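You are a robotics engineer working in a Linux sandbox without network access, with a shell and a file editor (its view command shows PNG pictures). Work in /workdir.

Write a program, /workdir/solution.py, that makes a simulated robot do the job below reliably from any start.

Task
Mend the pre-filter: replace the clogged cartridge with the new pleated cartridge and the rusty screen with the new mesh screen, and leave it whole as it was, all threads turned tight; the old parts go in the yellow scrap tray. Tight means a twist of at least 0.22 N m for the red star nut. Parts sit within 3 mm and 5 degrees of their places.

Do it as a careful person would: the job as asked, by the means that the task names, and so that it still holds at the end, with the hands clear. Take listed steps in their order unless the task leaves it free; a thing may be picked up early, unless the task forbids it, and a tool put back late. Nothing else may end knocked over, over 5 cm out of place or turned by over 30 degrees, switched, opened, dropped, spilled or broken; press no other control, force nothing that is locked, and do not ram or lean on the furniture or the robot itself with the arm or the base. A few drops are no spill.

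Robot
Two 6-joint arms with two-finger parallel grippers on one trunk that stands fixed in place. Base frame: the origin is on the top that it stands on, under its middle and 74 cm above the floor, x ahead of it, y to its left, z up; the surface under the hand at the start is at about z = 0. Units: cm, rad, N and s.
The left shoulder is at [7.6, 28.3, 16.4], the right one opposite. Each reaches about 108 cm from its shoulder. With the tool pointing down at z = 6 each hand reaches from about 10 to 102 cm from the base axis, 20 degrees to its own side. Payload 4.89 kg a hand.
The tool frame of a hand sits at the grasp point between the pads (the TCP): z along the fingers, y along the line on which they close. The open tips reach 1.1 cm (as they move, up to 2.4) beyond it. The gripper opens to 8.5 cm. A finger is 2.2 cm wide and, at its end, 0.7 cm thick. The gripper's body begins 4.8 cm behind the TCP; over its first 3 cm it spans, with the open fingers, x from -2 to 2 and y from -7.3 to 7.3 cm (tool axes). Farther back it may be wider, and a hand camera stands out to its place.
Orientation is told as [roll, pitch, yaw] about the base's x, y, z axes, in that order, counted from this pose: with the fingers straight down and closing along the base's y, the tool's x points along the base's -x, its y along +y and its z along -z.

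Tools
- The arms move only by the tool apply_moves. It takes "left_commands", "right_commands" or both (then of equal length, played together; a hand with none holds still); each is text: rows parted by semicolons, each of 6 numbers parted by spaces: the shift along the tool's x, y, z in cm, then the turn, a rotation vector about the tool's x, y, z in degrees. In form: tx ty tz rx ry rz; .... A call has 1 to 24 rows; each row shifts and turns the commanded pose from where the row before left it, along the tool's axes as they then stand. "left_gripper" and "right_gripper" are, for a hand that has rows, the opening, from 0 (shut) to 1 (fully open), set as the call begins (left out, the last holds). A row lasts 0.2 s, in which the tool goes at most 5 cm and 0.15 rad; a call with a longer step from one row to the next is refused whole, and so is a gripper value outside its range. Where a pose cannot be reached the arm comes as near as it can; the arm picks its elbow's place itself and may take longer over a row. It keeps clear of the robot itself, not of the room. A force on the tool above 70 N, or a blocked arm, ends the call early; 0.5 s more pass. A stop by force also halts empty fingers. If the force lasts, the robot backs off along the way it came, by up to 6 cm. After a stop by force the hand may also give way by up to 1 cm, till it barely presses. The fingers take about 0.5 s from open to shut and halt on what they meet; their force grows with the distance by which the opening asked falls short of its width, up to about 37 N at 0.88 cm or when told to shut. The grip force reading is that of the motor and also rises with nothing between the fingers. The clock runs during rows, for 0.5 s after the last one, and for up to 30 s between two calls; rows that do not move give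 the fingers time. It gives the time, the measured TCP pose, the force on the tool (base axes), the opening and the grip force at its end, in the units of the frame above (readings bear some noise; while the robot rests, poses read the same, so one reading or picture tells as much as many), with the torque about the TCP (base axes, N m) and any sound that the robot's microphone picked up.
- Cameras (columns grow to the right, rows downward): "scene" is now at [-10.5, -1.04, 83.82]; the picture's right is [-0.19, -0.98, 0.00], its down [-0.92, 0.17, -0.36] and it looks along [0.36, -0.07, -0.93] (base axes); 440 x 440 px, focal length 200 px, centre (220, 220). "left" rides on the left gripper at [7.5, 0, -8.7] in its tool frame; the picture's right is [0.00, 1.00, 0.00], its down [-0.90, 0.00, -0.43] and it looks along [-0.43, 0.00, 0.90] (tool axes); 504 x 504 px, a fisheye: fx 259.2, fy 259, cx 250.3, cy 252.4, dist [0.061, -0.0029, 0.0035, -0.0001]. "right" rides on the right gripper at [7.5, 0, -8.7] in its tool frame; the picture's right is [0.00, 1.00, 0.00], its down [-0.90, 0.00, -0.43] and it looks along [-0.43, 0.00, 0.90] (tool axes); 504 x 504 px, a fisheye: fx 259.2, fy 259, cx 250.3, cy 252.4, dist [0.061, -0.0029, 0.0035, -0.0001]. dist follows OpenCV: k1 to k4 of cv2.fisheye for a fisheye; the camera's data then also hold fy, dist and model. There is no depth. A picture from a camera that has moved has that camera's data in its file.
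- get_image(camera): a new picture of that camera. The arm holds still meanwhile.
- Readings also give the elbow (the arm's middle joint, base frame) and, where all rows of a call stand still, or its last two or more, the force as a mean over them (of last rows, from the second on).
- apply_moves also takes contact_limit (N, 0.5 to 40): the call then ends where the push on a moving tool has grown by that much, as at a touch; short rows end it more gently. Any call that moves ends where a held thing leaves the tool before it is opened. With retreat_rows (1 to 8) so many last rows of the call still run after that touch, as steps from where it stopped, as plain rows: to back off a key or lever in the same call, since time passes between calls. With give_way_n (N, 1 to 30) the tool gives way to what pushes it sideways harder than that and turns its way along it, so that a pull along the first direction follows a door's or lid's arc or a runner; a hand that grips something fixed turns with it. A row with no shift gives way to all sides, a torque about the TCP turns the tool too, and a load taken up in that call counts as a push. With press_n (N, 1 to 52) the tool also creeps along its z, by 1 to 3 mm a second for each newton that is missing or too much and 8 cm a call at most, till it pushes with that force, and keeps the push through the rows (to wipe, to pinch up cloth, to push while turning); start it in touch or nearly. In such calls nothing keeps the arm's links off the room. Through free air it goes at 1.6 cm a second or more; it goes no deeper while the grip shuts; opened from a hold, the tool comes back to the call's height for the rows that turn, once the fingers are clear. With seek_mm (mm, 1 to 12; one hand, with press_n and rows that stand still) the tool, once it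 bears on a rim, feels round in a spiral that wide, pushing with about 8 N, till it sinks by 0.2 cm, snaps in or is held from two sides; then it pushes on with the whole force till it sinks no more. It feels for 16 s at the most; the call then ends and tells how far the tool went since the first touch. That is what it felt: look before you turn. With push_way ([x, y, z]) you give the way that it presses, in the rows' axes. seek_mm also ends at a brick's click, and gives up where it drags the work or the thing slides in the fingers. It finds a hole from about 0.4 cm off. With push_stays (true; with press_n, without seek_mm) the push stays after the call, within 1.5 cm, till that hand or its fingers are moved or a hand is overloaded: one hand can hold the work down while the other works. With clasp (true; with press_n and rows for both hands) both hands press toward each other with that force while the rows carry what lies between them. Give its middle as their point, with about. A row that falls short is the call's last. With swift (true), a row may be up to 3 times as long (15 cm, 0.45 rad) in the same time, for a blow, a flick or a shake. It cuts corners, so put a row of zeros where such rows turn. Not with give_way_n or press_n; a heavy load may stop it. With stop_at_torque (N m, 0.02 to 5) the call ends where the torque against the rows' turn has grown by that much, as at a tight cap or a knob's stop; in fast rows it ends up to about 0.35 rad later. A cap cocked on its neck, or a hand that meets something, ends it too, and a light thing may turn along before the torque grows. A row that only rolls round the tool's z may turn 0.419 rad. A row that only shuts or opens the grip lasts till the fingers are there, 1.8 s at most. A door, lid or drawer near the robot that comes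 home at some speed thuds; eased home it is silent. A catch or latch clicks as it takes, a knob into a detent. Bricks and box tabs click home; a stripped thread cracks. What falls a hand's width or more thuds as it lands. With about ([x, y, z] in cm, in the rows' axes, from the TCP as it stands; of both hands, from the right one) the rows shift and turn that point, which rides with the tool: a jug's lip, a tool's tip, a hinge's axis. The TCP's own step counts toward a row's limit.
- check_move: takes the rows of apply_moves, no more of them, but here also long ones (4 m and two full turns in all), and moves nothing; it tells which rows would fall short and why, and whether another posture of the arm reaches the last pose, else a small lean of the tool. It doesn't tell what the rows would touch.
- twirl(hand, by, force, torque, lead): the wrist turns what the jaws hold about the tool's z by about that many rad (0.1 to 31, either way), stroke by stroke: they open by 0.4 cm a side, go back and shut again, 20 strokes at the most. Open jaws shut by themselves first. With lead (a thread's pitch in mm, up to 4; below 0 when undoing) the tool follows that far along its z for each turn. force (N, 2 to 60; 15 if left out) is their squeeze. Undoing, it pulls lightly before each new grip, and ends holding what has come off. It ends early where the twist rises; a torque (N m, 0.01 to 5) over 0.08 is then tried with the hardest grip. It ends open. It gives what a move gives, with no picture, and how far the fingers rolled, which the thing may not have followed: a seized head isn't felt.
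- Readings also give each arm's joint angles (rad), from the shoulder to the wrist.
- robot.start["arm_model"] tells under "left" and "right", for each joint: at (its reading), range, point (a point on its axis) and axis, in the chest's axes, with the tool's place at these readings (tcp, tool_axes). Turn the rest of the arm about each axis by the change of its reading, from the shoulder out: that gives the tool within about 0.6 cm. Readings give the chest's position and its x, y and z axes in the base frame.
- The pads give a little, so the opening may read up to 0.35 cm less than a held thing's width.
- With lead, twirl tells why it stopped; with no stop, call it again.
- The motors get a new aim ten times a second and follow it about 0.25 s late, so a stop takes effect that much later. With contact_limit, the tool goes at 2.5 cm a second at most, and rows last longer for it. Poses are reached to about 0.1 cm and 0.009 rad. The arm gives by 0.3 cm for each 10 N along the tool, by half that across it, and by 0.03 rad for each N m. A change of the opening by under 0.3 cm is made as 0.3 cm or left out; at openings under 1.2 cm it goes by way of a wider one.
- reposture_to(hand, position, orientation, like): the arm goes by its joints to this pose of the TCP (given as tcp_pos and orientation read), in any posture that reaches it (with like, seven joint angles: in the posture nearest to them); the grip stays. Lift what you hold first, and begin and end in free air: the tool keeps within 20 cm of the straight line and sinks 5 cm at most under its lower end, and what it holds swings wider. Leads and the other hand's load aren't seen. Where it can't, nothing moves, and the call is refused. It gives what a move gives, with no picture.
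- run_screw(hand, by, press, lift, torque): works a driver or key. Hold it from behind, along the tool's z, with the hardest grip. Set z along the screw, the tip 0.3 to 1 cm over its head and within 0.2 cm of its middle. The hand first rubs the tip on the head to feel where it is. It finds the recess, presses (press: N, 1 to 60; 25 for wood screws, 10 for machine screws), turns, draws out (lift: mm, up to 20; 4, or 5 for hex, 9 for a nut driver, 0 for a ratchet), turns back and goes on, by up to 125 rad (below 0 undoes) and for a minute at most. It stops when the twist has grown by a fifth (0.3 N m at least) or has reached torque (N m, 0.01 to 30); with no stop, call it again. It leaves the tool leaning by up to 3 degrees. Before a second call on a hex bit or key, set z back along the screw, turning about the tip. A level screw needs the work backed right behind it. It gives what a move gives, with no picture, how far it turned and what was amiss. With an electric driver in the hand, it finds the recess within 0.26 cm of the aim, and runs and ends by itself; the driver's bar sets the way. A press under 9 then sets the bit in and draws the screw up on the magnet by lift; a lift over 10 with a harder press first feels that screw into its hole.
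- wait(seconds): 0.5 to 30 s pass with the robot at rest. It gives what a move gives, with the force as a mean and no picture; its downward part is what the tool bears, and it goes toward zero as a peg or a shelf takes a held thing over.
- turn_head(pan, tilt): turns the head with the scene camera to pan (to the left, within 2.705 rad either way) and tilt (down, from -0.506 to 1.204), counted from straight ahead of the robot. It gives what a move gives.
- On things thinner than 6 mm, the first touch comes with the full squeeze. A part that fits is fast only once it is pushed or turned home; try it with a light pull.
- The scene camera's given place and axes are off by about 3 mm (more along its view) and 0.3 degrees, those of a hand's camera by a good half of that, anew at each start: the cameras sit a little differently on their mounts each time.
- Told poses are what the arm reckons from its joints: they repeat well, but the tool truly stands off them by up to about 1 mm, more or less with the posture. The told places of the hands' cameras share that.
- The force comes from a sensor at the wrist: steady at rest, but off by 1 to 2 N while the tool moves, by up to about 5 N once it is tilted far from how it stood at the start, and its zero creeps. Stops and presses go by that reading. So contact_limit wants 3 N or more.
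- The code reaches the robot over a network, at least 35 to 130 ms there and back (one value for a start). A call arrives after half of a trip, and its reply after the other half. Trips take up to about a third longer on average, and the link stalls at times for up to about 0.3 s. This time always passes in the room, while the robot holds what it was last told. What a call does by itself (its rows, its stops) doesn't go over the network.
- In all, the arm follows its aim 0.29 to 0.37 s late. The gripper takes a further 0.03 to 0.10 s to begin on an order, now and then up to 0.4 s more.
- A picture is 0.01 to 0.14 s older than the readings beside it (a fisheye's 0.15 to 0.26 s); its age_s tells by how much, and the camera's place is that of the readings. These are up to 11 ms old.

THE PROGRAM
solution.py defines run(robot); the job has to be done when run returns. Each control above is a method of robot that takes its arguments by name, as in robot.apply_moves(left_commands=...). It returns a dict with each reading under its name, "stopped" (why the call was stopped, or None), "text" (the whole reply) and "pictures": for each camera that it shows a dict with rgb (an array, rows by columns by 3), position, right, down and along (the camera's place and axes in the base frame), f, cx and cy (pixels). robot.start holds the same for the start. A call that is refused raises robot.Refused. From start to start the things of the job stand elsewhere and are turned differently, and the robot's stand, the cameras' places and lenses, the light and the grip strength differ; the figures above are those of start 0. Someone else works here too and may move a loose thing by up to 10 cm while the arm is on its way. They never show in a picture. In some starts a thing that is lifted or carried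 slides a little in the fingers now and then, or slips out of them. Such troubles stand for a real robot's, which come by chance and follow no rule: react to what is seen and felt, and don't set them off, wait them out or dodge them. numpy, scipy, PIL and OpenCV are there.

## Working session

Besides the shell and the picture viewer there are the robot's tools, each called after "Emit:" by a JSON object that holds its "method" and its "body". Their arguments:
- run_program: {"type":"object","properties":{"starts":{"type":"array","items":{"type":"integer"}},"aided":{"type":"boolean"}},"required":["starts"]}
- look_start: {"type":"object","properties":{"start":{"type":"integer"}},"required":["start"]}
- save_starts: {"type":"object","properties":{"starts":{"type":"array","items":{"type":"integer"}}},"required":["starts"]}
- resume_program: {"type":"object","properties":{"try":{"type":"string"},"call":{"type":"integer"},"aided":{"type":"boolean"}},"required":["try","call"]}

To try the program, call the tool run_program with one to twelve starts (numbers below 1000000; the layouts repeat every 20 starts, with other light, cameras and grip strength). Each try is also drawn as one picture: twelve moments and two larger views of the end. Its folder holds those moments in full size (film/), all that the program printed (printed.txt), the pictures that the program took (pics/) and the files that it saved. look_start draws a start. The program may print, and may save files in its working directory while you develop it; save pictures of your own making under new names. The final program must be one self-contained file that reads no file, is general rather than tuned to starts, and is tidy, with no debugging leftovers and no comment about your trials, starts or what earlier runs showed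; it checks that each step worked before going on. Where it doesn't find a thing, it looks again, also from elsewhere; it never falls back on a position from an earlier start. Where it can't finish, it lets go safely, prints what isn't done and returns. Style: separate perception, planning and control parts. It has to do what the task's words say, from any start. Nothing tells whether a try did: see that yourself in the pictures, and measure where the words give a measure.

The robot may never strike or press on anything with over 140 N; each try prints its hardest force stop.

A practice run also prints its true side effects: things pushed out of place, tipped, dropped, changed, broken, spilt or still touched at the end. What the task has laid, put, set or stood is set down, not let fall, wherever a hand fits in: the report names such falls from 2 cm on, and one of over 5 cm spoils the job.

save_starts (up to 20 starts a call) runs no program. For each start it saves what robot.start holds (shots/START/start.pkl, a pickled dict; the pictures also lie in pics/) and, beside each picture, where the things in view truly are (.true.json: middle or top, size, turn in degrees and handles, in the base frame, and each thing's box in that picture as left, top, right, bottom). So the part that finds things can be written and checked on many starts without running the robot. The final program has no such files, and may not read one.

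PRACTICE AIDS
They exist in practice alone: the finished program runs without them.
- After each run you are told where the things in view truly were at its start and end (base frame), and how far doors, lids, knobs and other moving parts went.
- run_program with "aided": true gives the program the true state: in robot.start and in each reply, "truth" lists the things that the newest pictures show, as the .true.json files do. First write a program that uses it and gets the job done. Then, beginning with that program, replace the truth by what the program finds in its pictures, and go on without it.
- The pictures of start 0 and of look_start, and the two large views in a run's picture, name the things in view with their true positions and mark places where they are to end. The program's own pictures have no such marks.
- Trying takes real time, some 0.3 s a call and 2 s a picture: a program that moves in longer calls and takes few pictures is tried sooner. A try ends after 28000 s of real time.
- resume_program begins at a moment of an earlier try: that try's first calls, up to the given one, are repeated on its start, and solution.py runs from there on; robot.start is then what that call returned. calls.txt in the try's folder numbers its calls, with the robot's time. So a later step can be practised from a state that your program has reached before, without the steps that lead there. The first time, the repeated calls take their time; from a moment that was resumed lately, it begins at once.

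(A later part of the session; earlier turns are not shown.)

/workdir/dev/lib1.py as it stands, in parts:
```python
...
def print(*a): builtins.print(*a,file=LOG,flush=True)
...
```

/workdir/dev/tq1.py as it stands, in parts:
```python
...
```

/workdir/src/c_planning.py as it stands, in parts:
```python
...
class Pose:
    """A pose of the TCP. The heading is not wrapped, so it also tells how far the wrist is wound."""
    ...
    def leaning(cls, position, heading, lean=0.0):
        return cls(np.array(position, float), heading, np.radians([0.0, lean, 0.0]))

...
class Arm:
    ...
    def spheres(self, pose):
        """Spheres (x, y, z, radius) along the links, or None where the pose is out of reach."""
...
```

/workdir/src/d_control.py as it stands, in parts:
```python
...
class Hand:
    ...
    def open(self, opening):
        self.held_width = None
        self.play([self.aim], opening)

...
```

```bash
    def search(self, part, near):
        """Look for a loose part from above, first round the point where it was and then over the whole table."""
        centre = self.world.board.centre
        for spot in (near, centre + (2, 16), centre + (6, -14), centre + (8, 2)):
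            self.travel([Pose.leaning(at_height([max(spot[0], 15) + 9, np.clip(spot[1], -15, 20)], 28), heading)
                         for heading in (0, -40, 40)])
            place = find_upright(self.look(), part, at_height(spot, part.height), 18, self.world.support)
            if place:
                return place
        raise Trouble(f'the {part.name} was not found')

    def centre_on_nut(self):
        """See the nut from above and from two opposite sides; that fixes the rod's axis and the camera's offset."""
        hand, world = self.hand, self.world
        over = Pose.leaning(at_height(world.rod, NUT.seat + 4), -20)
        self.travel([over.shifted(-7.5 * over.axes()[:, 0])], opening_for(NUT))
        sightings = []
        for turn in (None, 0, 180):
            if turn is not None:
                first = hand.middle_heading() - STROKE / 2
                hand.move(Pose.leaning(over.position, first + 180 - turn))
            view = self.look()
            nut = find_upright(view, NUT, at_height(world.rod, NUT.seat), 3,
                               lambda spots, part: np.full(len(spots), COLLAR.seat))
            if not nut:
                raise Trouble('the nut was not found on the filter')
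            sightings.append((view, nut.top))
            world.rod = nut.top[:2]
        world.rod, self.mount = calibrate(sightings)

    def check_hold(self, view):
        """Measure how the held part sits in the fingers."""
        place = find_held(view, self.held, self.hand.pose.to_base(self.hold))
        if place:
            self.hold = self.hand.pose.to_tool(place)

    # Carrying

    def travel(self, goals, opening=None):
        """Go to the first of the goals that a clear route leads to, and return it."""
        hand = self.hand
        load = [part_spheres(self.held, self.hold)] if self.held else []
        hang = self.held.height - self.held.depth if self.held else 0
        for goal in goals:
            for route in self.planner.routes(hand.aim, goal, opening or hand.width, load, hang):
                if hand.can_follow(route):
                    hand.move(*route, step=3.5 if self.held else 4.5, opening=opening)
                    return goal
        raise Trouble('there is no clear way for the arm')

    def come_over(self, hold, places, rise, opening, skip):
        """Travel to `rise` cm over the first of the places that the hand can come down on. Returns it with the pose."""
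        hand = self.hand
        for place in places:
            for pose in self.planner.approaches(hold, place, opening, skip, preferred=-20):
                over = pose.shifted(rise * place.axis)
                if not hand.can_follow([hand.aim.raised_to(CRUISE), over.raised_to(CRUISE), pose.shifted(-0.8 * UP)]):
                    continue
                try:
                    self.travel([over], None if self.held else opening)
                except NoWay:
                    continue
                return place, pose
        raise Trouble('there is no clear way for the hand')

    def grip(self, part, place):
        """Shut the fingers on the part at this place. Returns whether they hold it."""
        if not self.hand.shut_on(part):
            self.hand.open(opening_for(part))
            return False
        self.held, self.hold = part, self.hand.pose.to_tool(place)
        self.hold.top[1] = 0
        self.hold.axis = unit(self.hold.axis * (1, 0, 1))
        self.world.loose.pop(part, None)
        return True

    def let_go(self):
        """Open the fingers and rise clear of the part."""
        part, self.held = self.held, None
        self.hand.open(opening_for(part) - 0.4)
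        self.hand.move(self.hand.aim.shifted(UP * (max(part.depth, 0) + 4)), step=2.5)

    def lift_off(self, part):
        """Take the topmost part off the rod."""
        hand, place = self.hand, self.world.seat_of(part)
        hold = usual_hold(part)
        rise = ROD_TOP + 3.2 - part.seat + part.depth
        _, pose = self.come_over(hold, [place], rise, opening_for(part), ('filter',))
        hand.trim(pose.shifted(UP * (part.depth + 3.0)))
        if hand.feel(pose, 6.0, 0.5) or not self.grip(part, place):
            raise Trouble(f'the {part.name} could not be gripped')
        self.check_hold(self.look())
        clear = hand.aim.shifted(UP * (ROD_TOP + 0.7 - part.seat + part.height))
        if hand.feel(clear, 15.0, 0.5):
            raise Trouble(f'the {part.name} sticks on the rod')
        self.world.fitted.remove(part)

    def pick_up(self, part):
        """Grip a loose part where it now stands, and lift it."""
        hand, world = self.hand, self.world
        hold, opening = usual_hold(part), opening_for(part)
        for _ in range(2 * TRIES):
            known = world.loose[part]
            _, pose = self.come_over(hold, [known], part.depth + 7, opening, (part,))
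            place = self.approach(part, pose)
            if place and self.grip(part, place):
                hand.move(hand.aim.shifted(2 * UP), step=1.0)
                self.check_hold(self.look())
                return
        raise Trouble(f'the {part.name} could not be picked up')

    def approach(self, part, pose):
        """Bring the open fingers down round a loose part, looking on the way. None if it is no longer there."""
        hand, world, hold = self.hand, self.world, usual_hold(part)
        planned = world.loose[part]
        views = []
        for stage in ('over', 'beside', 'near', 'round'):
            place = world.loose[part]
            goal = pose_for(hold, place, pose.heading)
            if stage == 'beside':
                if not part.lean:
                    continue
                hand.move(hand.aim.shifted(self.sidestep()))
            elif stage == 'near':
                hand.move(goal.shifted((part.depth + 3.2) * place.axis), step=2.5)
            elif stage == 'round' and hand.feel(goal, 5.0, 0.5):
                hand.move(hand.aim.shifted(6 * UP), step=2.5)
                return None
            views.append(self.look())
            seen = find_upright(views[-1], part, place.top, 0.8, world.support)
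            if not seen or np.linalg.norm(seen.top - planned.top) > 1.2:
                world.loose[part] = (find_upright(views[-1], part, place.top, 12, world.support)
                                     or self.search(part, place.top))
                return None
            world.loose[part] = refine(views[-3:], part, seen, 0.3, 10)[0] if part.lean else seen
        hand.trim(pose_for(hold, world.loose[part], pose.heading), 0.1)
        return world.loose[part]

    def sidestep(self):
        """A clear step sideways, for a second look at what is under the hand."""
        hand = self.hand
        across = hand.aim.axes()[:, 1] * (1, 1, 0)
        for step in (8 * across, -8 * across, 5 * across, -5 * across):
            goal = hand.aim.shifted(step)
            if self.planner.clearance(interpolate(hand.aim, [goal], 2.5), hand.width) > 0.5 and hand.can_follow([goal]):
                return step
        return 4 * UP

    def set_down(self, places):
        """Stand the held part on the first of the places that can be reached."""
        hand, part = self.hand, self.held
        place, pose = self.come_over(self.hold, places, 5.0, opening_for(part), ())
        self.check_hold(self.look())
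        pose = pose_for(self.hold, place, pose.heading)
        hand.move(pose.shifted(1.2 * UP), step=2.0)
        if not hand.feel(pose.shifted(-1.2 * UP)):
            raise Trouble(f'the {part.name} found nothing to stand on')
        self.world.loose[part] = place
        self.let_go()

    # Fitting

    def line_up(self):
        """Bring the held part's hole over the rod's tip. Returns the pose in which the part would be seated."""
        hand, world, part = self.hand, self.world, self.held
        rise = ROD_TOP + 2.0 - part.seat + part.height
        heading = self.planner.approaches(self.hold, world.seat_of(part), opening_for(part), ('filter',), -20)[0].heading
        over = pose_for(self.hold, world.seat_of(part), heading).shifted(rise * UP)
        back = turn_about_z(heading).apply([5.5 if part.lean else 7.5, 0, 0])
        self.travel([over.shifted(back)])
        view = self.look()
        self.check_hold(view)
        tip = find_rod_tip(view, world.rod, 0.8)
        if tip is not None:
            world.rod = tip
        return pose_for(self.hold, world.seat_of(part), heading)

    def slide_down(self, seated, slack):
        """Lower the held part down the rod till it stops within `slack` of the seated pose."""
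        hand, part = self.hand, self.held
        over = seated.shifted(UP * (ROD_TOP + 0.4 - part.seat + part.height))
        hand.move(over.shifted(UP))
        hand.trim(over)
        free = hand.force
        stalls = 0
        for _ in range(16):
            height = hand.pose.position[2]
            touched = hand.feel(Pose(at_height(hand.aim.position, seated.position[2] - 0.8), seated.heading, seated.swing), 5.0, 0.4)
            if hand.pose.position[2] < seated.position[2] + slack:
                if touched:
                    return
                break
            hand.rest()
            side = (hand.force - free) * (1, 1, 0)
            stalls = stalls + 1 if hand.pose.position[2] > height - 0.25 else 0
            if stalls > 3:
                break
            if stalls >= 2:
                hand.press(8.0, 5.0)
            else:
                hand.move(hand.aim.shifted(0.15 * UP + 0.015 * side + 0.04 * unit(side) * (np.linalg.norm(side) > 0.8)))
        raise Trouble(f'the {part.name} did not go down onto its seat')

    def fit(self, part):
        self.slide_down(self.line_up(), 0.4)
        self.world.fitted.append(part)
        self.let_go()

    def turn_nut(self, degrees, rate, **options):
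        """Turn the gripped nut about its axis, following the thread. Returns whether it went all the way."""
        start = self.hand.aim
        count = int(np.ceil(abs(degrees) / rate))
        poses = [Pose(start.position + UP * THREAD_PITCH * turn / 360, start.heading + turn, start.swing)
                 for turn in np.linspace(0, degrees, count + 1)[1:]]
        return self.hand.play(poses, **options)

    def regrip_nut(self, heading):
        hand = self.hand
        hand.open(opening_for(NUT) - 0.4)
        goal = Pose.leaning(at_height(self.world.rod, hand.aim.position[2]), heading)
        hand.play(interpolate(hand.aim, [goal], 1.0, 0.38) if abs(heading - hand.aim.heading) > 1 else [goal])
        if not hand.shut_on(NUT):
            raise Trouble('the nut could not be gripped')

    def unscrew_nut(self):
        hand, world = self.hand, self.world
        first = hand.middle_heading() - STROKE / 2
        hand.trim(Pose.leaning(at_height(world.rod, NUT.seat - NUT.depth), first))
        for stroke in range(14):
            self.regrip_nut(first)
            self.turn_nut(STROKE, 22)
            start = hand.aim
            if stroke >= 6:
                if not hand.feel(start.shifted(1.2 * UP), 4.0, 0.2):
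                    self.held, self.hold = NUT, usual_hold(NUT)
                    world.fitted.remove(NUT)
                    return
                hand.move(start)
        raise Trouble('the nut does not come off')

    def screw_on_nut(self):
        hand, world = self.hand, self.world
        seated = self.line_up()
        hand.move(seated.shifted(4 * UP))
        first = hand.middle_heading() + STROKE / 2
        seated = pose_for(self.hold, world.seat_of(NUT), first)
        hand.move(seated.shifted(4 * UP))
        self.slide_down(seated, 1.1)
        self.held = None
        for stroke in range(14):
            if not self.turn_nut(-STROKE, 22 if stroke < 5 else 7, stop_at_torque=SEATED):
                break
            self.regrip_nut(first)
        else:
            raise Trouble('the nut does not draw tight')
        self.tighten_nut(first)
        world.fitted.append(NUT)
        self.held = NUT
        self.let_go()

    def tighten_nut(self, first):
        hand = self.hand
        self.regrip_nut(hand.aim.heading + 360 / 7 * max(0, min(2, int((first - hand.aim.heading) / (360 / 7)))))
        hand.rest()
        zero = hand.torque[2]
        for _ in range(20):
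            twist = hand.torque[2] - zero
            if abs(twist) >= TIGHT:
                return
            self.turn_nut(-10, 0.8, stop_at_torque=max(TIGHT + 0.03 - abs(twist), 0.05))
            hand.rest()
        raise Trouble('the nut does not draw tight')

    # The steps

    def mend(self):
        self.clear_the_view()
        self.survey()
        self.centre_on_nut()
        self.unscrew_nut()
        self.set_down(self.planner.parking_spots(NUT))
        for part in (COLLAR, DOME):
            self.lift_off(part)
            self.set_down(self.planner.parking_spots(part))
        for part in (OLD_SCREEN, OLD_CARTRIDGE):
            self.lift_off(part)
            self.set_down(self.planner.tray_spots(part))
        for part in (NEW_CARTRIDGE, NEW_SCREEN, DOME, COLLAR):
            self.pick_up(part)
            self.fit(part)
        self.pick_up(NUT)
        self.screw_on_nut()
        self.hand.move(self.hand.aim.raised_to(CRUISE + 5))


def run(robot):
    Job(robot).mend()
E
python - <<'E'
s=open('/workdir/src/a_model.py').read()
s=s.replace('''class Slipped(''','''class NoWay(Trouble):
    """No clear route leads to the goal."""


class Slipped(''')
open('/workdir/src/a_model.py','w').write(s)
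s=open('/workdir/src/e_job.py').read()
s=s.replace("raise Trouble('there is no clear way for the arm')","raise NoWay('there is no clear way for the arm')")
open('/workdir/src/e_job.py','w').write(s)
E
cat > dev/trace.py <<'E'


# ---- development harness (never in the final file)
import pickle, time, traceback, builtins
np.set_printoptions(suppress=True, precision=2, linewidth=200)
_LOG = open('log.txt', 'w'); _SHOTS = []; _N = [0]; _T = [0.0]; _TRUTH = {}
def _log(*a): builtins.print(*a, file=_LOG, flush=True)
def _f(v):
    if isinstance(v, Part): return v.name
    if isinstance(v, Place): return 'P(%s %s)' % (v.top, v.axis)
    if isinstance(v, Pose): return 'Q(%s h%.0f %s)' % (v.position, v.heading, np.degrees(v.swing).round(1))
    if isinstance(v, Rect): return 'R(%s %.1f)' % (v.centre, v.yaw)
    if isinstance(v, View): return 'V%d' % v.picture.get('n', -1)
    if isinstance(v, (list, tuple)): return '[' + ','.join(_f(x) for x in v[:3]) + ']'
    if isinstance(v, float): return '%.2f' % v
    if isinstance(v, np.ndarray) and v.size > 6: return 'arr'
    if callable(v) or hasattr(v, '__next__'): return '_'
    return str(v)
class _Proxy:
    def __init__(s, r): s._r = r; s.start = r.start; s.Refused = r.Refused
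    def __getattr__(s, name):
        fn = getattr(s._r, name)
        def call(**kw):
            rep = fn(**kw); _N[0] += 1; _T[0] = rep.get('time_s', _T[0])
            if name == 'get_image':
                pic = rep['pictures'][kw['camera']]; pic['n'] = len(_SHOTS)
                _SHOTS.append(dict(tag='/'.join(_STACK[1:])[-44:], cam=kw['camera'], pic=pic, truth=rep.get('truth'), read={k: v for k, v in rep.items() if k.startswith('left')}))
                _TRUTH.update({t['name']: t for t in rep.get('truth', [])})
                _log('   #%d shot %d' % (_N[0], pic['n']))
            elif name == 'check_move':
                if 'fall short' in rep['text']: _log('   #%d check' % _N[0], rep['text'][26:110])
            elif 'right_commands' not in kw:
                o = {k: (round(v, 2) if isinstance(v, float) else v) for k, v in kw.items() if 'commands' not in k and k != 'push_way'}
                ex = {k: v for k, v in rep.items() if not k.startswith(('left', 'right', 'chest', 'head', 'stop')) and k not in ('text', 'truth', 'pictures', 'time_s')}
                _log(('   #%d t%.0f %s%s p%s F%s Tz%.2f w%.2f %s %s' % (_N[0], _T[0], name[:4], o or '', rep['left_tcp_pos'], rep['left_contact_force'], rep['left_torque'][2], rep['left_width'], 'STOP ' + str(rep['stopped'])[8:100] if rep['stopped'] else '', ex or '')).replace(', ', ',').replace("'", '').replace('left_', ''))
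            return rep
        return call
_STACK = []
_TN = {'star nut': 'red star nut', 'collar': 'black sealing collar', 'dome': 'clear sight dome'}
def _wrap(owner, name, enter):
    fn = getattr(owner, name) if owner else globals()[name]
    def w(*a, **k):
        args = a[1:] if owner else a
        if enter: _log('>', name, *[_f(x) for x in args]); _STACK.append(name[:8] + ''.join(':' + x.name[:4] for x in args if isinstance(x, Part)))
        try: out = fn(*a, **k)
        finally:
            if enter: _STACK.pop()
        if not enter:
            tr = ''
            for x in args:
                if isinstance(x, Part):
                    t = _TRUTH.get(_TN.get(x.name, x.name))
                    if t: tr = 'TRUE %s top%.1f tilt%s' % (t['centre'], t['centre'][2] + x.height / 2 * np.cos(np.radians(t['tilt'])), t['tilt'])
            if name == 'find_rod_tip': tr = 'TRUE %s' % _TRUTH.get('brass pre-filter head', {}).get('centre')
            _log('  =', name, *[_f(x) for x in args[:2]], '->', _f(out), tr)
        return out
    if owner: setattr(owner, name, w)
    else: globals()[name] = w
for _n, _v in list(vars(Job).items()):
    if callable(_v) and not _n.startswith('_') and _n not in ('look', 'check_hold', 'turn_nut', 'regrip_nut'): _wrap(Job, _n, True)
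for _n in [n for n in list(globals()) if n.startswith('find_') and n != 'find_rectangle'] + ['calibrate']: _wrap(None, _n, False)
_run = run
def run(robot):
    t0 = time.time()
    try: _run(_Proxy(robot))
    except Exception:
        _log(traceback.format_exc()); print(traceback.format_exc()[-300:])
    finally:
        pickle.dump(_SHOTS, open('shots.pkl', 'wb')); print('t %.0f real %.0f shots %d' % (_T[0], time.time() - t0, len(_SHOTS)))
E
cat > dev/build.sh <<'E'
#!/bin/bash
# build.sh [final]
cd /workdir; cat src/[a-e]_*.py > solution.py; [ "$1" = final ] || cat dev/trace.py $1 >> solution.py
python -m py_compile solution.py && (python -m pyflakes solution.py 2>/dev/null | head); wc -l solution.py
E
chmod +x dev/build.sh; dev/build.sh
cat > dev/tq1.py <<'E'
import glob,pickle,time
exec(''.join(open(f).read() for f in sorted(glob.glob('/workdir/src/[a-e]_*.py'))))
np.set_printoptions(suppress=True,precision=2,linewidth=160)
st=pickle.load(open('/workdir/shots/3/start.pkl','rb'))
class R: start=st
h=Hand(R,'left'); print(h.pose,h.winding,Hand(R,'right').pose,Hand(R,'right').winding)
arm=Arm(st); S=pickle.load(open('/workdir/runs/007_start11/shots.pkl','rb'))
for i in (2,4,25,35,42):
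    h.read(S[i]['read']); sp=arm.spheres(h.pose); print(S[i]['tag'],h.pose,'elbow',S[i]['read']['left_elbow'],sp[sp[:,3]==5][0])
for p in (NUT,DOME,NEW_CARTRIDGE):
    ho=usual_hold(p); q=pose_for(ho,Place(np.array([17,0,p.seat]),UP),-20); print(ho,q,q.to_base(ho))
w=World(Rect(np.array([17,5.5]),0,BOARD_HALF),Rect(np.array([17,-14]),0,TRAY_HALF),Rect(np.array([45.5,10.3]),1,LEAFLET_HALF),np.array([17,5.5]),[],{NEW_CARTRIDGE:Place(np.array([25.6,22.7,6.1]),UP),NEW_SCREEN:Place(np.array([11.9,23.9,5.1]),UP)})
P=Planner(arm,w)
for p in (NUT,COLLAR,DOME,OLD_SCREEN,OLD_CARTRIDGE):
    pl=next(P.parking_spots(p) if not p.lean else P.tray_spots(p)); t0=time.time()
    print(p.name,pl.top,[round(q.heading) for q in P.approaches(usual_hold(p),pl,opening_for(p),(),-20)],time.time()-t0); w.loose[p]=pl
for p in (NEW_CARTRIDGE,NEW_SCREEN):
    print(p.name,[round(q.heading) for q in P.approaches(usual_hold(p),w.loose[p],opening_for(p),(p,),-20)])
    print('  seat',[round(q.heading) for q in P.approaches(usual_hold(p),w.seat_of(p),opening_for(p),('filter',),-20)])
E
python dev/tq1.py | sed 's/array//g'
```

```text
1117 solution.py
Pose(position=([55.79, 34.24, 34.21]), heading=np.float64(2.7755575615628914e-17), swing=([ 0.,  0., -0.])) [-1.  0.  0.  0.  0.  0.  1.] Pose(position=([ 56.8 , -17.31,  34.36]), heading=np.float64(0.0), swing=([0., 0., 0.])) [ 1.  0.  0.  0.  0.  0. -1.]Traceback (most recent call last):
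  File "/workdir/dev/tq1.py", line 9, in <module>
    h.read(S[i]['read']); sp=arm.spheres(h.pose); print(S[i]['tag'],h.pose,'elbow',S[i]['read']['left_elbow'],sp[sp[:,3]==5][0])
    ~~~~~~^^^^^^^^^^^^^^
  File "<string>", line 623, in read
  File "<string>", line 621, in reading
KeyError: 'left_joint angles'
```

```bash
cd /workdir && python - <<'E'
import pickle
S=pickle.load(open('/workdir/runs/007_start11/shots.pkl','rb')); print(S[2]['read'])
E
sed -i "s/    h.read(S\[i\]\['read'\]).*/    pass/" dev/tq1.py; cat >> dev/tq1.py <<'E'
q=Pose.leaning(st['left_tcp_pos'],0); sp=arm.spheres(q); print(st['left_elbow'],sp[(sp[:,3]==5)][0], sp[sp[:,3]==6.5][-1])
E
python dev/tq1.py | sed 's/array//g; s/np.float64//g'
```

```text
{}
Pose(position=([55.79, 34.24, 34.21]), heading=(2.7755575615628914e-17), swing=([ 0.,  0., -0.])) [-1.  0.  0.  0.  0.  0.  1.] Pose(position=([ 56.8 , -17.31,  34.36]), heading=(0.0), swing=([0., 0., 0.])) [ 1.  0.  0.  0.  0.  0. -1.]
Place(top=([0.  , 0.  , 0.85]), axis=([ 0.,  0., -1.])) Pose(position=([17.  ,  0.  , 18.95]), heading=(-20.0), swing=([0., 0., 0.])) Place(top=([17. ,  0. , 18.1]), axis=([0., 0., 1.]))
Place(top=([ 0.,  0., -1.]), axis=([ 0.,  0., -1.])) Pose(position=([17. ,  0. , 14.3]), heading=(-20.0), swing=([0., 0., 0.])) Place(top=([17. ,  0. , 15.3]), axis=([0., 0., 1.]))
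Place(top=([ 1.03,  0.  , -0.99]), axis=([ 0.64,  0.  , -0.77])) Pose(position=([17.14, -0.05,  8.68]), heading=(-20.0), swing=([0. , 0.7, 0. ])) Place(top=([17. ,  0. , 10.1]), axis=([-0., -0.,  1.]))
star nut [31.  -4.   1.8] [-20, -10, 0, 10, -30, 20, 30, 40, 50, -90, -40, -100, 60, -110, 70, -120, 80, -80, -130, -50, 90, -140, -70, -60, -150, -160, -170, -180, 100, -190, -200, 110, 120] 0.19947576522827148
collar [ 31. -11.   1.] [-30, -20, -10, -40, 0, 10, 30, 20, -50, 40, -60, 50, -70, -150, -140, 60, -80, -160, -130, -90, -120, -100, 70, -110, -170, -180, 80, -190, -200, 90, 120, 100, 110] 0.20856404304504395
dome [31.   4.  10.7] [-30, -40, -20, -50, -60, 20, 10, -70, 30, -10, -80, 40, 0, -90, 50, -100, 60, -110, 70, -120, 80, -130, 90, -140, 100, -150, 110, -160, 120, -170, -180, -190, -200] 0.17792010307312012
rusty screen [ 14.  -15.    5.5] [-20, -30, -40, -10, 0, -50, 10, -60, 20, 30, -70, -80, -90, -100, -110, -120, -130, -140, -150, -160, -170, -180, -190] 0.24012422561645508
clogged cartridge [ 20.  -13.    6.5] [-20, -10, -30, 40, 30, 0, 20, 10, -130, -140, -150, -120, -160, -170] 0.22800397872924805
pleated cartridge [-20, -30, -10, -40, 0, -50, 10, -60, 20, -70, 30, -80, 40, 50, 60, 70, -90, 80, 90, 100, -150, 110, -160, -170, -180, -140, -100]
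  seat [-20, -10, -30, -40, 0, 10, -50, -60, 20, -70, 30, -80, 40, 50, -90, 60, -100, -110, 70, -120, 80, -130, 90, -140, 100, -150, 110, 120, -160, -170, -180, -190, -200]
mesh screen [-20, -30, -10, -40, 0, 10, 20, 30, 40, 50, 60, -110, -120, -50, -130, -140, -150, -160, -100, -170, -180, -190]
  seat [-20, -30, -10, -40, 0, -50, 10, -60, 20, -70, 30, -80, 40, -90, 50, -100, 60, -110, 70, -120, 80, -130, 90, -140, 100, -150, 110, -160, 120, -170, -180, -190, -200]
[5.48, 41.21, 58.89] [ 5.46 41.23 58.91  5.  ] [ 6.96 28.22 58.91  6.5 ]
```

Emit:
{"method": "run_program", "body": {"starts": [20,22,25,26,31,37], "aided": true}}

```text
start 20: the program ran to its end; ended at 98 s after 45 calls; force stops 0; side effects: none; picture: runs/009_start20/film.png
truly, at the start (base frame, cm): pleated cartridge middle [29.0, 24.7, 3.1], turned -138.0 degrees; mesh screen middle [10.0, 22.1, 2.9], turned 160.0 degrees; clear sight dome middle [17.0, 0.5, 9.9], turned -90.0 degrees; black sealing collar middle [17.0, 0.5, 15.8], turned -90.0 degrees; red star nut middle [17.0, 0.5, 17.2], turned -90.0 degrees; clogged cartridge middle [17.0, 0.5, 7.4], turned -90.0 degrees; rusty screen middle [17.0, 0.5, 12.4], turned -90.0 degrees; scrap tray top [17.0, -19.0, 1.0], turned -90.0 degrees; pre-filter leaflet middle [49.2, 2.1, 13.3], turned -88.0 degrees
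truly, at the end (base frame, cm): pleated cartridge middle [29.0, 24.7, 3.1], turned -138.0 degrees; mesh screen middle [10.0, 22.1, 2.9], turned 160.0 degrees; clear sight dome middle [17.0, 0.5, 10.0], turned -90.0 degrees; red star nut middle [42.8, -29.7, 1.9], turned 74.0 degrees; clogged cartridge middle [17.0, 0.5, 7.4], turned -90.0 degrees; rusty screen middle [17.0, 0.5, 12.4], turned -90.0 degrees; scrap tray top [17.0, -19.0, 1.0], turned -90.0 degrees; brass pre-filter head middle [17.0, 0.5, 9.2], turned -90.0 degrees; blue service board middle [17.0, 0.5, 0.3], turned -90.0 degrees; yellow scrap tray middle [17.0, -19.0, 2.1], turned -90.0 degrees; pre-filter leaflet middle [49.2, 2.1, 13.3], turned -88.0 degrees
polate(self.aim, waypoints, step) + 2 * [waypoints[-1]], opening):
           ~~~~~~~~~^^^^^^^^^^^^^^^^^^^^^^^^^^^^^^^^^^^^^^^^^^^^^^^^^^^^^^^^^^^^^^^^^^^^^^^
  File "solution.py", line 653, in play
    raise Slipped('it slipped out of the fingers')
<run_path>.Slipped: it slipped out of the fingers

t 98 real 219 shots 4

start 22: the program ran to its end; ended at 694 s after 383 calls; force stops 0; side effects: prefilter nut is still touched; picture: runs/009_start22/film.png
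truly, at the start (base frame, cm): pleated cartridge middle [28.1, 22.7, 3.2], turned 70.0 degrees; mesh screen middle [10.4, 24.6, 2.9], turned 147.0 degrees; clear sight dome middle [17.0, 0.5, 9.9], turned -90.0 degrees; red star nut middle [17.0, 0.5, 17.2], turned -90.0 degrees; clogged cartridge middle [17.0, 0.5, 7.4], turned -90.0 degrees; rusty screen middle [17.0, 0.5, 12.4], turned -90.0 degrees; scrap tray top [17.0, -19.0, 1.0], turned -90.0 degrees; pre-filter leaflet middle [48.1, 5.3, 13.3], turned -91.0 degrees
truly, at the end (base frame, cm): mesh screen middle [17.3, 0.3, 12.4], turned 145.0 degrees; clear sight dome middle [17.2, 0.3, 9.9], turned -85.0 degrees; black sealing collar middle [17.3, 0.3, 15.8], turned -89.0 degrees; red star nut middle [17.3, 0.3, 17.2], turned -162.0 degrees; clogged cartridge middle [19.6, -19.3, 3.8], turned -99.0 degrees; rusty screen middle [14.1, -18.0, 3.3], turned -91.0 degrees; scrap tray top [17.0, -19.0, 1.0], turned -90.0 degrees; brass pre-filter head middle [17.3, 0.3, 9.1], turned -89.0 degrees; blue service board middle [17.0, 0.5, 0.3], turned -90.0 degrees; yellow scrap tray middle [17.0, -19.0, 2.1], turned -90.0 degrees; pre-filter leaflet middle [49.0, 5.4, 13.3], turned -93.0 degrees
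on_nut
    self.tighten_nut(first)
    ~~~~~~~~~~~~~~~~^^^^^^^
  File "solution.py", line 1093, in w
    try: out = fn(*a, **k)
               ~~^^^^^^^^^
  File "solution.py", line 1023, in tighten_nut
    raise Trouble('the nut does not draw tight')
<run_path>.Trouble: the nut does not draw tight

t 694 real 1373 shots 40

start 25: the program ran to its end; ended at 319 s after 296 calls; force stops 0; side effects: none; picture: runs/009_start25/film.png
truly, at the start (base frame, cm): pleated cartridge middle [9.2, 6.3, 3.4], turned -179.0 degrees; mesh screen middle [12.9, 15.2, 2.9], turned 91.0 degrees; clear sight dome middle [17.0, -4.5, 9.9], turned -90.0 degrees; black sealing collar middle [17.0, -4.5, 15.8], turned -90.0 degrees; red star nut middle [17.0, -4.5, 17.2], turned -90.0 degrees; clogged cartridge middle [17.0, -4.5, 7.4], turned -90.0 degrees; rusty screen middle [17.0, -4.5, 12.4], turned -90.0 degrees; scrap tray top [17.0, -24.0, 1.0], turned -90.0 degrees; pre-filter leaflet middle [45.4, 0.7, 13.3], turned -91.0 degrees
truly, at the end (base frame, cm): pleated cartridge middle [9.2, 6.3, 3.4], turned -179.0 degrees; mesh screen middle [12.9, 15.2, 2.9], turned 91.0 degrees; clear sight dome middle [37.6, -29.2, 5.4], turned -90.0 degrees; black sealing collar middle [31.1, -22.5, 0.5], turned 152.0 degrees; red star nut middle [30.0, -13.0, 0.9], turned 97.0 degrees; clogged cartridge middle [20.1, -24.7, 3.8], turned -71.0 degrees; rusty screen middle [14.0, -23.2, 3.3], turned -84.0 degrees; scrap tray top [17.0, -24.0, 1.0], turned -90.0 degrees; brass pre-filter head middle [17.0, -4.5, 9.2], turned -90.0 degrees; pre-filter leaflet middle [45.4, 0.7, 13.3], turned -91.0 degrees; blue service board middle [17.0, -4.5, 0.3],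 turned -90.0 degrees; yellow scrap tray middle [17.0, -24.0, 2.1], turned -90.0 degrees
f.pick_up(part)
    ~~~~~~~~~~~~^^^^^^
  File "solution.py", line 1093, in w
    try: out = fn(*a, **k)
               ~~^^^^^^^^^
  File "solution.py", line 861, in pick_up
    raise Trouble(f'the {part.name} could not be picked up')
<run_path>.Trouble: the pleated cartridge could not be picked up

t 319 real 544 shots 35

start 26: the program ran to its end; ended at 178 s after 93 calls; force stops 0; side effects: prefilter bowl is still touched; picture: runs/009_start26/film.png
truly, at the start (base frame, cm): pleated cartridge middle [9.9, 19.4, 3.4], turned -105.0 degrees; mesh screen middle [28.0, 21.6, 2.7], turned 124.0 degrees; clear sight dome middle [17.0, 0.5, 9.9], turned -90.0 degrees; black sealing collar middle [17.0, 0.5, 15.8], turned -90.0 degrees; red star nut middle [17.0, 0.5, 17.2], turned -90.0 degrees; clogged cartridge middle [17.0, 0.5, 7.4], turned -90.0 degrees; rusty screen middle [17.0, 0.5, 12.4], turned -90.0 degrees; scrap tray top [17.0, -19.0, 1.0], turned -90.0 degrees; pre-filter leaflet middle [49.2, 6.8, 13.3], turned -97.0 degrees
truly, at the end (base frame, cm): pleated cartridge middle [9.9, 19.4, 3.3], turned -105.0 degrees; mesh screen middle [28.0, 21.6, 2.7], turned 124.0 degrees; clear sight dome middle [30.5, -1.0, 6.0], turned -90.0 degrees; black sealing collar middle [31.6, -16.8, 0.5], turned -88.0 degrees; red star nut middle [31.1, -9.0, 0.9], turned 93.0 degrees; clogged cartridge middle [17.0, 0.5, 7.4], turned -90.0 degrees; rusty screen middle [17.0, 0.5, 12.4], turned -90.0 degrees; scrap tray top [17.0, -19.0, 1.0], turned -90.0 degrees; brass pre-filter head middle [17.0, 0.5, 9.2], turned -90.0 degrees; blue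 service board middle [17.0, 0.5, 0.3], turned -90.0 degrees; pre-filter leaflet middle [49.2, 6.8, 13.3], turned -97.0 degrees; yellow scrap tray middle [17.0, -19.0, 2.1], turned -90.0 degrees
~~~~~~~~~~^^^^^^^^^^^^^^^^^^^^^^^^^^^^^^^^^^
  File "solution.py", line 1093, in w
    try: out = fn(*a, **k)
               ~~^^^^^^^^^
  File "solution.py", line 908, in set_down
    raise Trouble(f'the {part.name} found nothing to stand on')
<run_path>.Trouble: the dome found nothing to stand on

t 178 real 346 shots 9

start 31: the program ran to its end; ended at 280 s after 178 calls; force stops 0; side effects: none; picture: runs/009_start31/film.png
truly, at the start (base frame, cm): pleated cartridge middle [25.6, 22.7, 3.4], turned 95.0 degrees; mesh screen middle [11.9, 23.9, 2.9], turned -3.0 degrees; clear sight dome middle [17.0, 5.5, 9.9], turned -90.0 degrees; black sealing collar middle [17.0, 5.5, 15.8], turned -90.0 degrees; red star nut middle [17.0, 5.5, 17.2], turned -90.0 degrees; clogged cartridge middle [17.0, 5.5, 7.4], turned -90.0 degrees; rusty screen middle [17.0, 5.5, 12.4], turned -90.0 degrees; scrap tray top [17.0, -14.0, 1.0], turned -90.0 degrees; pre-filter leaflet middle [47.5, 10.3, 13.3], turned -89.0 degrees
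truly, at the end (base frame, cm): pleated cartridge middle [17.0, 5.5, 7.4], turned 86.0 degrees; mesh screen middle [11.9, 23.9, 2.8], turned -3.0 degrees; clear sight dome middle [30.6, 3.2, 5.4], turned -90.0 degrees; red star nut middle [31.0, -6.1, 0.9], turned -177.0 degrees; clogged cartridge middle [19.8, -14.7, 3.7], turned -112.0 degrees; rusty screen middle [14.0, -12.8, 3.2], turned -97.0 degrees; scrap tray top [17.0, -14.0, 1.0], turned -90.0 degrees; brass pre-filter head middle [17.0, 5.5, 9.2], turned -90.0 degrees; blue service board middle [17.0, 5.5, 0.3], turned -90.0 degrees; pre-filter leaflet middle [47.5, 10.3, 13.3], turned -89.0 degrees
0, -40, 40)])
                 ^^^^^^^^^^^^^^^^^^^^^^^^^^^^^
  File "solution.py", line 1093, in w
    try: out = fn(*a, **k)
               ~~^^^^^^^^^
  File "solution.py", line 800, in travel
    raise NoWay('there is no clear way for the arm')
<run_path>.NoWay: there is no clear way for the arm

t 278 real 485 shots 21

start 37: the program ran to its end; ended at 293 s after 182 calls; force stops 0; side effects: prefilter cartridge is still touched; picture: runs/009_start37/film.png
truly, at the start (base frame, cm): pleated cartridge middle [27.8, 18.3, 3.2], turned 42.0 degrees; mesh screen middle [15.1, 21.4, 2.9], turned -64.0 degrees; clear sight dome middle [17.0, 0.5, 9.9], turned -90.0 degrees; black sealing collar middle [17.0, 0.5, 15.8], turned -90.0 degrees; red star nut middle [17.0, 0.5, 17.2], turned -90.0 degrees; clogged cartridge middle [17.0, 0.5, 7.4], turned -90.0 degrees; rusty screen middle [17.0, 0.5, 12.4], turned -90.0 degrees; scrap tray top [17.0, -19.0, 1.0], turned -90.0 degrees; pre-filter leaflet middle [49.4, 4.8, 13.3], turned -86.0 degrees
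truly, at the end (base frame, cm): pleated cartridge middle [16.8, 0.6, 7.4], turned 42.0 degrees; mesh screen middle [15.1, 21.4, 2.8], turned -64.0 degrees; clear sight dome middle [30.9, -1.0, 5.4], turned -100.0 degrees; red star nut middle [30.8, -9.1, 0.9], turned -177.0 degrees; clogged cartridge middle [19.9, -17.6, 3.7], turned -90.0 degrees; rusty screen middle [13.7, -19.6, 3.2], turned -76.0 degrees; scrap tray top [17.0, -19.0, 1.0], turned -90.0 degrees; brass pre-filter head middle [16.9, 0.6, 9.2], turned -90.0 degrees; blue service board middle [17.0, 0.5, 0.3], turned -90.0 degrees; yellow scrap tray middle [17.0, -19.0, 2.1], turned -90.0 degrees; pre-filter leaflet middle [51.2, 5.1, 13.3], turned -88.0 degrees
^^^^^^^^^^^^^^^^^^^^^
  File "solution.py", line 1093, in w
    try: out = fn(*a, **k)
               ~~^^^^^^^^^
  File "solution.py", line 953, in slide_down
    raise Trouble(f'the {part.name} did not go down onto its seat')
<run_path>.Trouble: the pleated cartridge did not go down onto its seat

t 293 real 515 shots 19
```

```bash
cd /workdir/runs; cut -c1-190 009_start20/log.txt | sed -n '1,32p;52,62p'; echo ======26; grep -n '' 009_start26/log.txt | cut -c1-200 | sed -n '/lift_off dome/,/Traceback/p'
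```

```text
> mend
> clear_the_view
   #2 t7 appl p[28.0,16.0,36.05] F[0.3,0.5,-0.2] Tz-0.01 w8.51  
> survey
   #3 shot 0
  = find_board [V-1,V0] -> [R([16.93  0.57] -0.3),0.4762358] 
  = find_tray [V-1,V0] -> [R([ 17.05 -18.65] 0.8),0.7567943] 
  = find_leaflet [V-1,V0] -> [R([47.45  2.22] 2.9),0.7257001] 
  = find_upright V0 star nut -> P([16.86  0.66 18.1 ] [0. 0. 1.]) TRUE [17.0, 0.5, 17.2] top18.1 tilt0
  = find_upright V0 pleated cartridge -> P([29.35 24.69  5.39] [-0.17 -0.13  0.98]) TRUE [29.0, 24.7, 3.1] top5.8 tilt10
  = find_upright V0 mesh screen -> P([ 9.82 22.03  5.03] [ 0.06 -0.04  1.  ]) TRUE [10.0, 22.1, 2.9] top5.2 tilt0
> centre_on_nut
> travel [Q([23.91 -1.91 22.1 ] h-20 [0. 0. 0.])] 5.60
   #5 t13 appl{gripper: 0.66} p[23.84,-1.85,22.1] F[-0.2,0.0,0.2] Tz0.00 w5.64  
   #6 shot 1
  = find_upright V1 star nut -> P([16.76  0.49 18.1 ] [0. 0. 1.]) TRUE [17.0, 0.5, 17.2] top18.1 tilt0
   #7 t15 appl p[16.85,0.69,22.07] F[0.1,0.0,0.1] Tz0.00 w5.64  
   #8 shot 2
  = find_upright V2 star nut -> P([16.87  0.53 18.1 ] [0. 0. 1.]) TRUE [17.0, 0.5, 17.2] top18.1 tilt0
   #9 t21 appl p[16.86,0.68,22.07] F[-0.1,0.4,0.4] Tz0.00 w5.64  
   #10 t22 appl p[16.86,0.69,22.06] F[0.1,0.1,0.2] Tz0.00 w5.64  
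   #11 shot 3
  = find_upright V3 star nut -> P([17.22  0.58 18.1 ] [0. 0. 1.]) TRUE [17.0, 0.5, 17.2] top18.1 tilt0
  = calibrate [[V1,[16.76  0.49 18.1 ]],[V2,[16.87  0.53 18.1 ]],[V3,[17.22  0.58 18.1 ]]] -> [[17.03  0.56],[0.12 0.14 0.24]] 
> unscrew_nut
   #12 t24 appl p[16.97,0.57,18.97] F[0.0,0.0,0.7] Tz0.01 w5.64  
   #13 t25 appl p[17.05,0.57,18.98] F[-0.2,0.0,0.0] Tz0.01 w5.64  
   #14 t26 appl{gripper: 0.61} p[17.05,0.57,18.98] F[-0.2,0.2,0.3] Tz0.01 w5.25  
   #15 t27 appl p[17.05,0.57,18.98] F[-0.5,-0.1,0.3] Tz0.01 w5.25  
   #16 t28 appl{gripper: 0.0} p[17.02,0.53,19.01] F[-0.9,-3.2,2.5] Tz0.03 w3.46  
   #17 t32 appl p[17.02,0.58,19.1] F[-1.5,-0.1,0.4] Tz0.00 w3.33  
   #18 t33 appl{gripper: 0.61} p[17.02,0.58,19.1] F[-1.0,-0.5,-0.1] Tz-0.01 w5.25  
   #38 t84 appl{gripper: 0.61} p[17.05,0.54,19.89] F[-0.7,0.2,0.0] Tz0.00 w5.25  
   #39 t87 appl p[17.06,0.58,19.81] F[-0.7,0.2,0.2] Tz0.00 w5.25  
   #40 t89 appl{gripper: 0.0} p[17.06,0.58,19.83] F[-0.7,0.2,-0.2] Tz-0.03 w3.43  
   #41 t93 appl p[17.06,0.57,19.95] F[-0.3,0.1,-0.3] Tz-0.02 w3.33  
   #42 t94 appl{contact_limit: 4.0} p[17.05,0.57,21.14] F[-0.4,-0.2,-0.5] Tz-0.01 w3.33  
> set_down _
> come_over P([0.   0.   0.85] [ 0.  0. -1.]) _ 5.00 5.60 []
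> travel [Q([ 32.   -10.     7.65] h-20 [0. 0. 0.])] None
   #45 t98 appl p[26.41,-5.93,25.29] F[-0.4,-0.2,0.3] Tz0.00 w2.31 STOP in row 13 (left hand): the held thing left the tool; the commanded pose is now the measured  {heard: thud}
Traceback (most recent call last):
  File "solution.py", line 1113, in run
======26
99:> lift_off dome
100:> come_over P([ 0.  0. -1.] [ 0.  0. -1.]) [P([16.94  0.51 15.3 ] [0. 0. 1.])] 6.60 7.60 [filter]
101:> travel [Q([16.94  0.51 20.9 ] h-20 [0. 0. 0.])] 7.60
102:   #78 t153 appl{gripper: 0.89} p[16.79,0.62,20.8] F[-0.7,0.0,0.2] Tz0.01 w7.63  
103:   #79 t155 appl p[16.86,0.6,18.24] F[-0.6,0.0,0.1] Tz0.00 w7.63  
104:   #80 t156 appl p[16.96,0.48,18.25] F[-0.9,0.1,-0.2] Tz0.01 w7.63  
105:   #81 t157 appl p[16.97,0.48,18.36] F[-0.9,0.1,0.0] Tz0.02 w7.63  
106:   #82 t159 appl p[16.9,0.56,18.26] F[-1.1,0.3,0.0] Tz0.01 w7.63  
107:   #83 t161 appl{contact_limit: 6.0} p[16.89,0.53,14.24] F[-1.0,0.3,0.0] Tz0.01 w7.63  
108:> grip dome P([16.94  0.51 15.3 ] [0. 0. 1.])
109:   #84 t163 appl{gripper: 0.0} p[16.89,0.53,14.29] F[-1.3,0.8,0.1] Tz0.01 w5.51  
110:   #85 shot 7
111:  = find_held V7 dome -> P([17.47  0.46 13.28] [-0. -0.  1.]) TRUE [17.0, 0.5, 10.0] top15.3 tilt0
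112:   #86 t168 appl{contact_limit: 15.0} p[16.86,0.63,26.04] F[-0.7,0.8,-1.5] Tz0.00 w5.51  
113:   #87 t170 appl{contact_limit: 15.0} p[16.87,0.57,27.96] F[-1.0,0.0,-1.4] Tz0.00 w5.51  
114:> set_down _
115:> come_over P([-0.57  0.13  1.02] [-0.  0. -1.]) _ 5.00 7.60 []
116:> travel [Q([30.42 -0.93 16.71] h-20 [ 0.  -0.2 -0. ])] None
117:   #90 t174 appl p[30.32,-0.93,16.59] F[-0.8,0.3,-0.4] Tz0.02 w5.51  
118:   #91 shot 8
119:  = find_held V8 dome -> None TRUE [30.4, -1.0, 12.3] top17.6 tilt0
120:   #92 t176 appl p[30.32,-0.93,12.81] F[-0.6,0.5,-0.9] Tz0.03 w5.51  
121:   #93 t178 appl{contact_limit: 4.0} p[30.39,-0.94,10.37] F[-0.9,0.4,-1.0] Tz0.00 w5.51  
122:Traceback (most recent call last):
```

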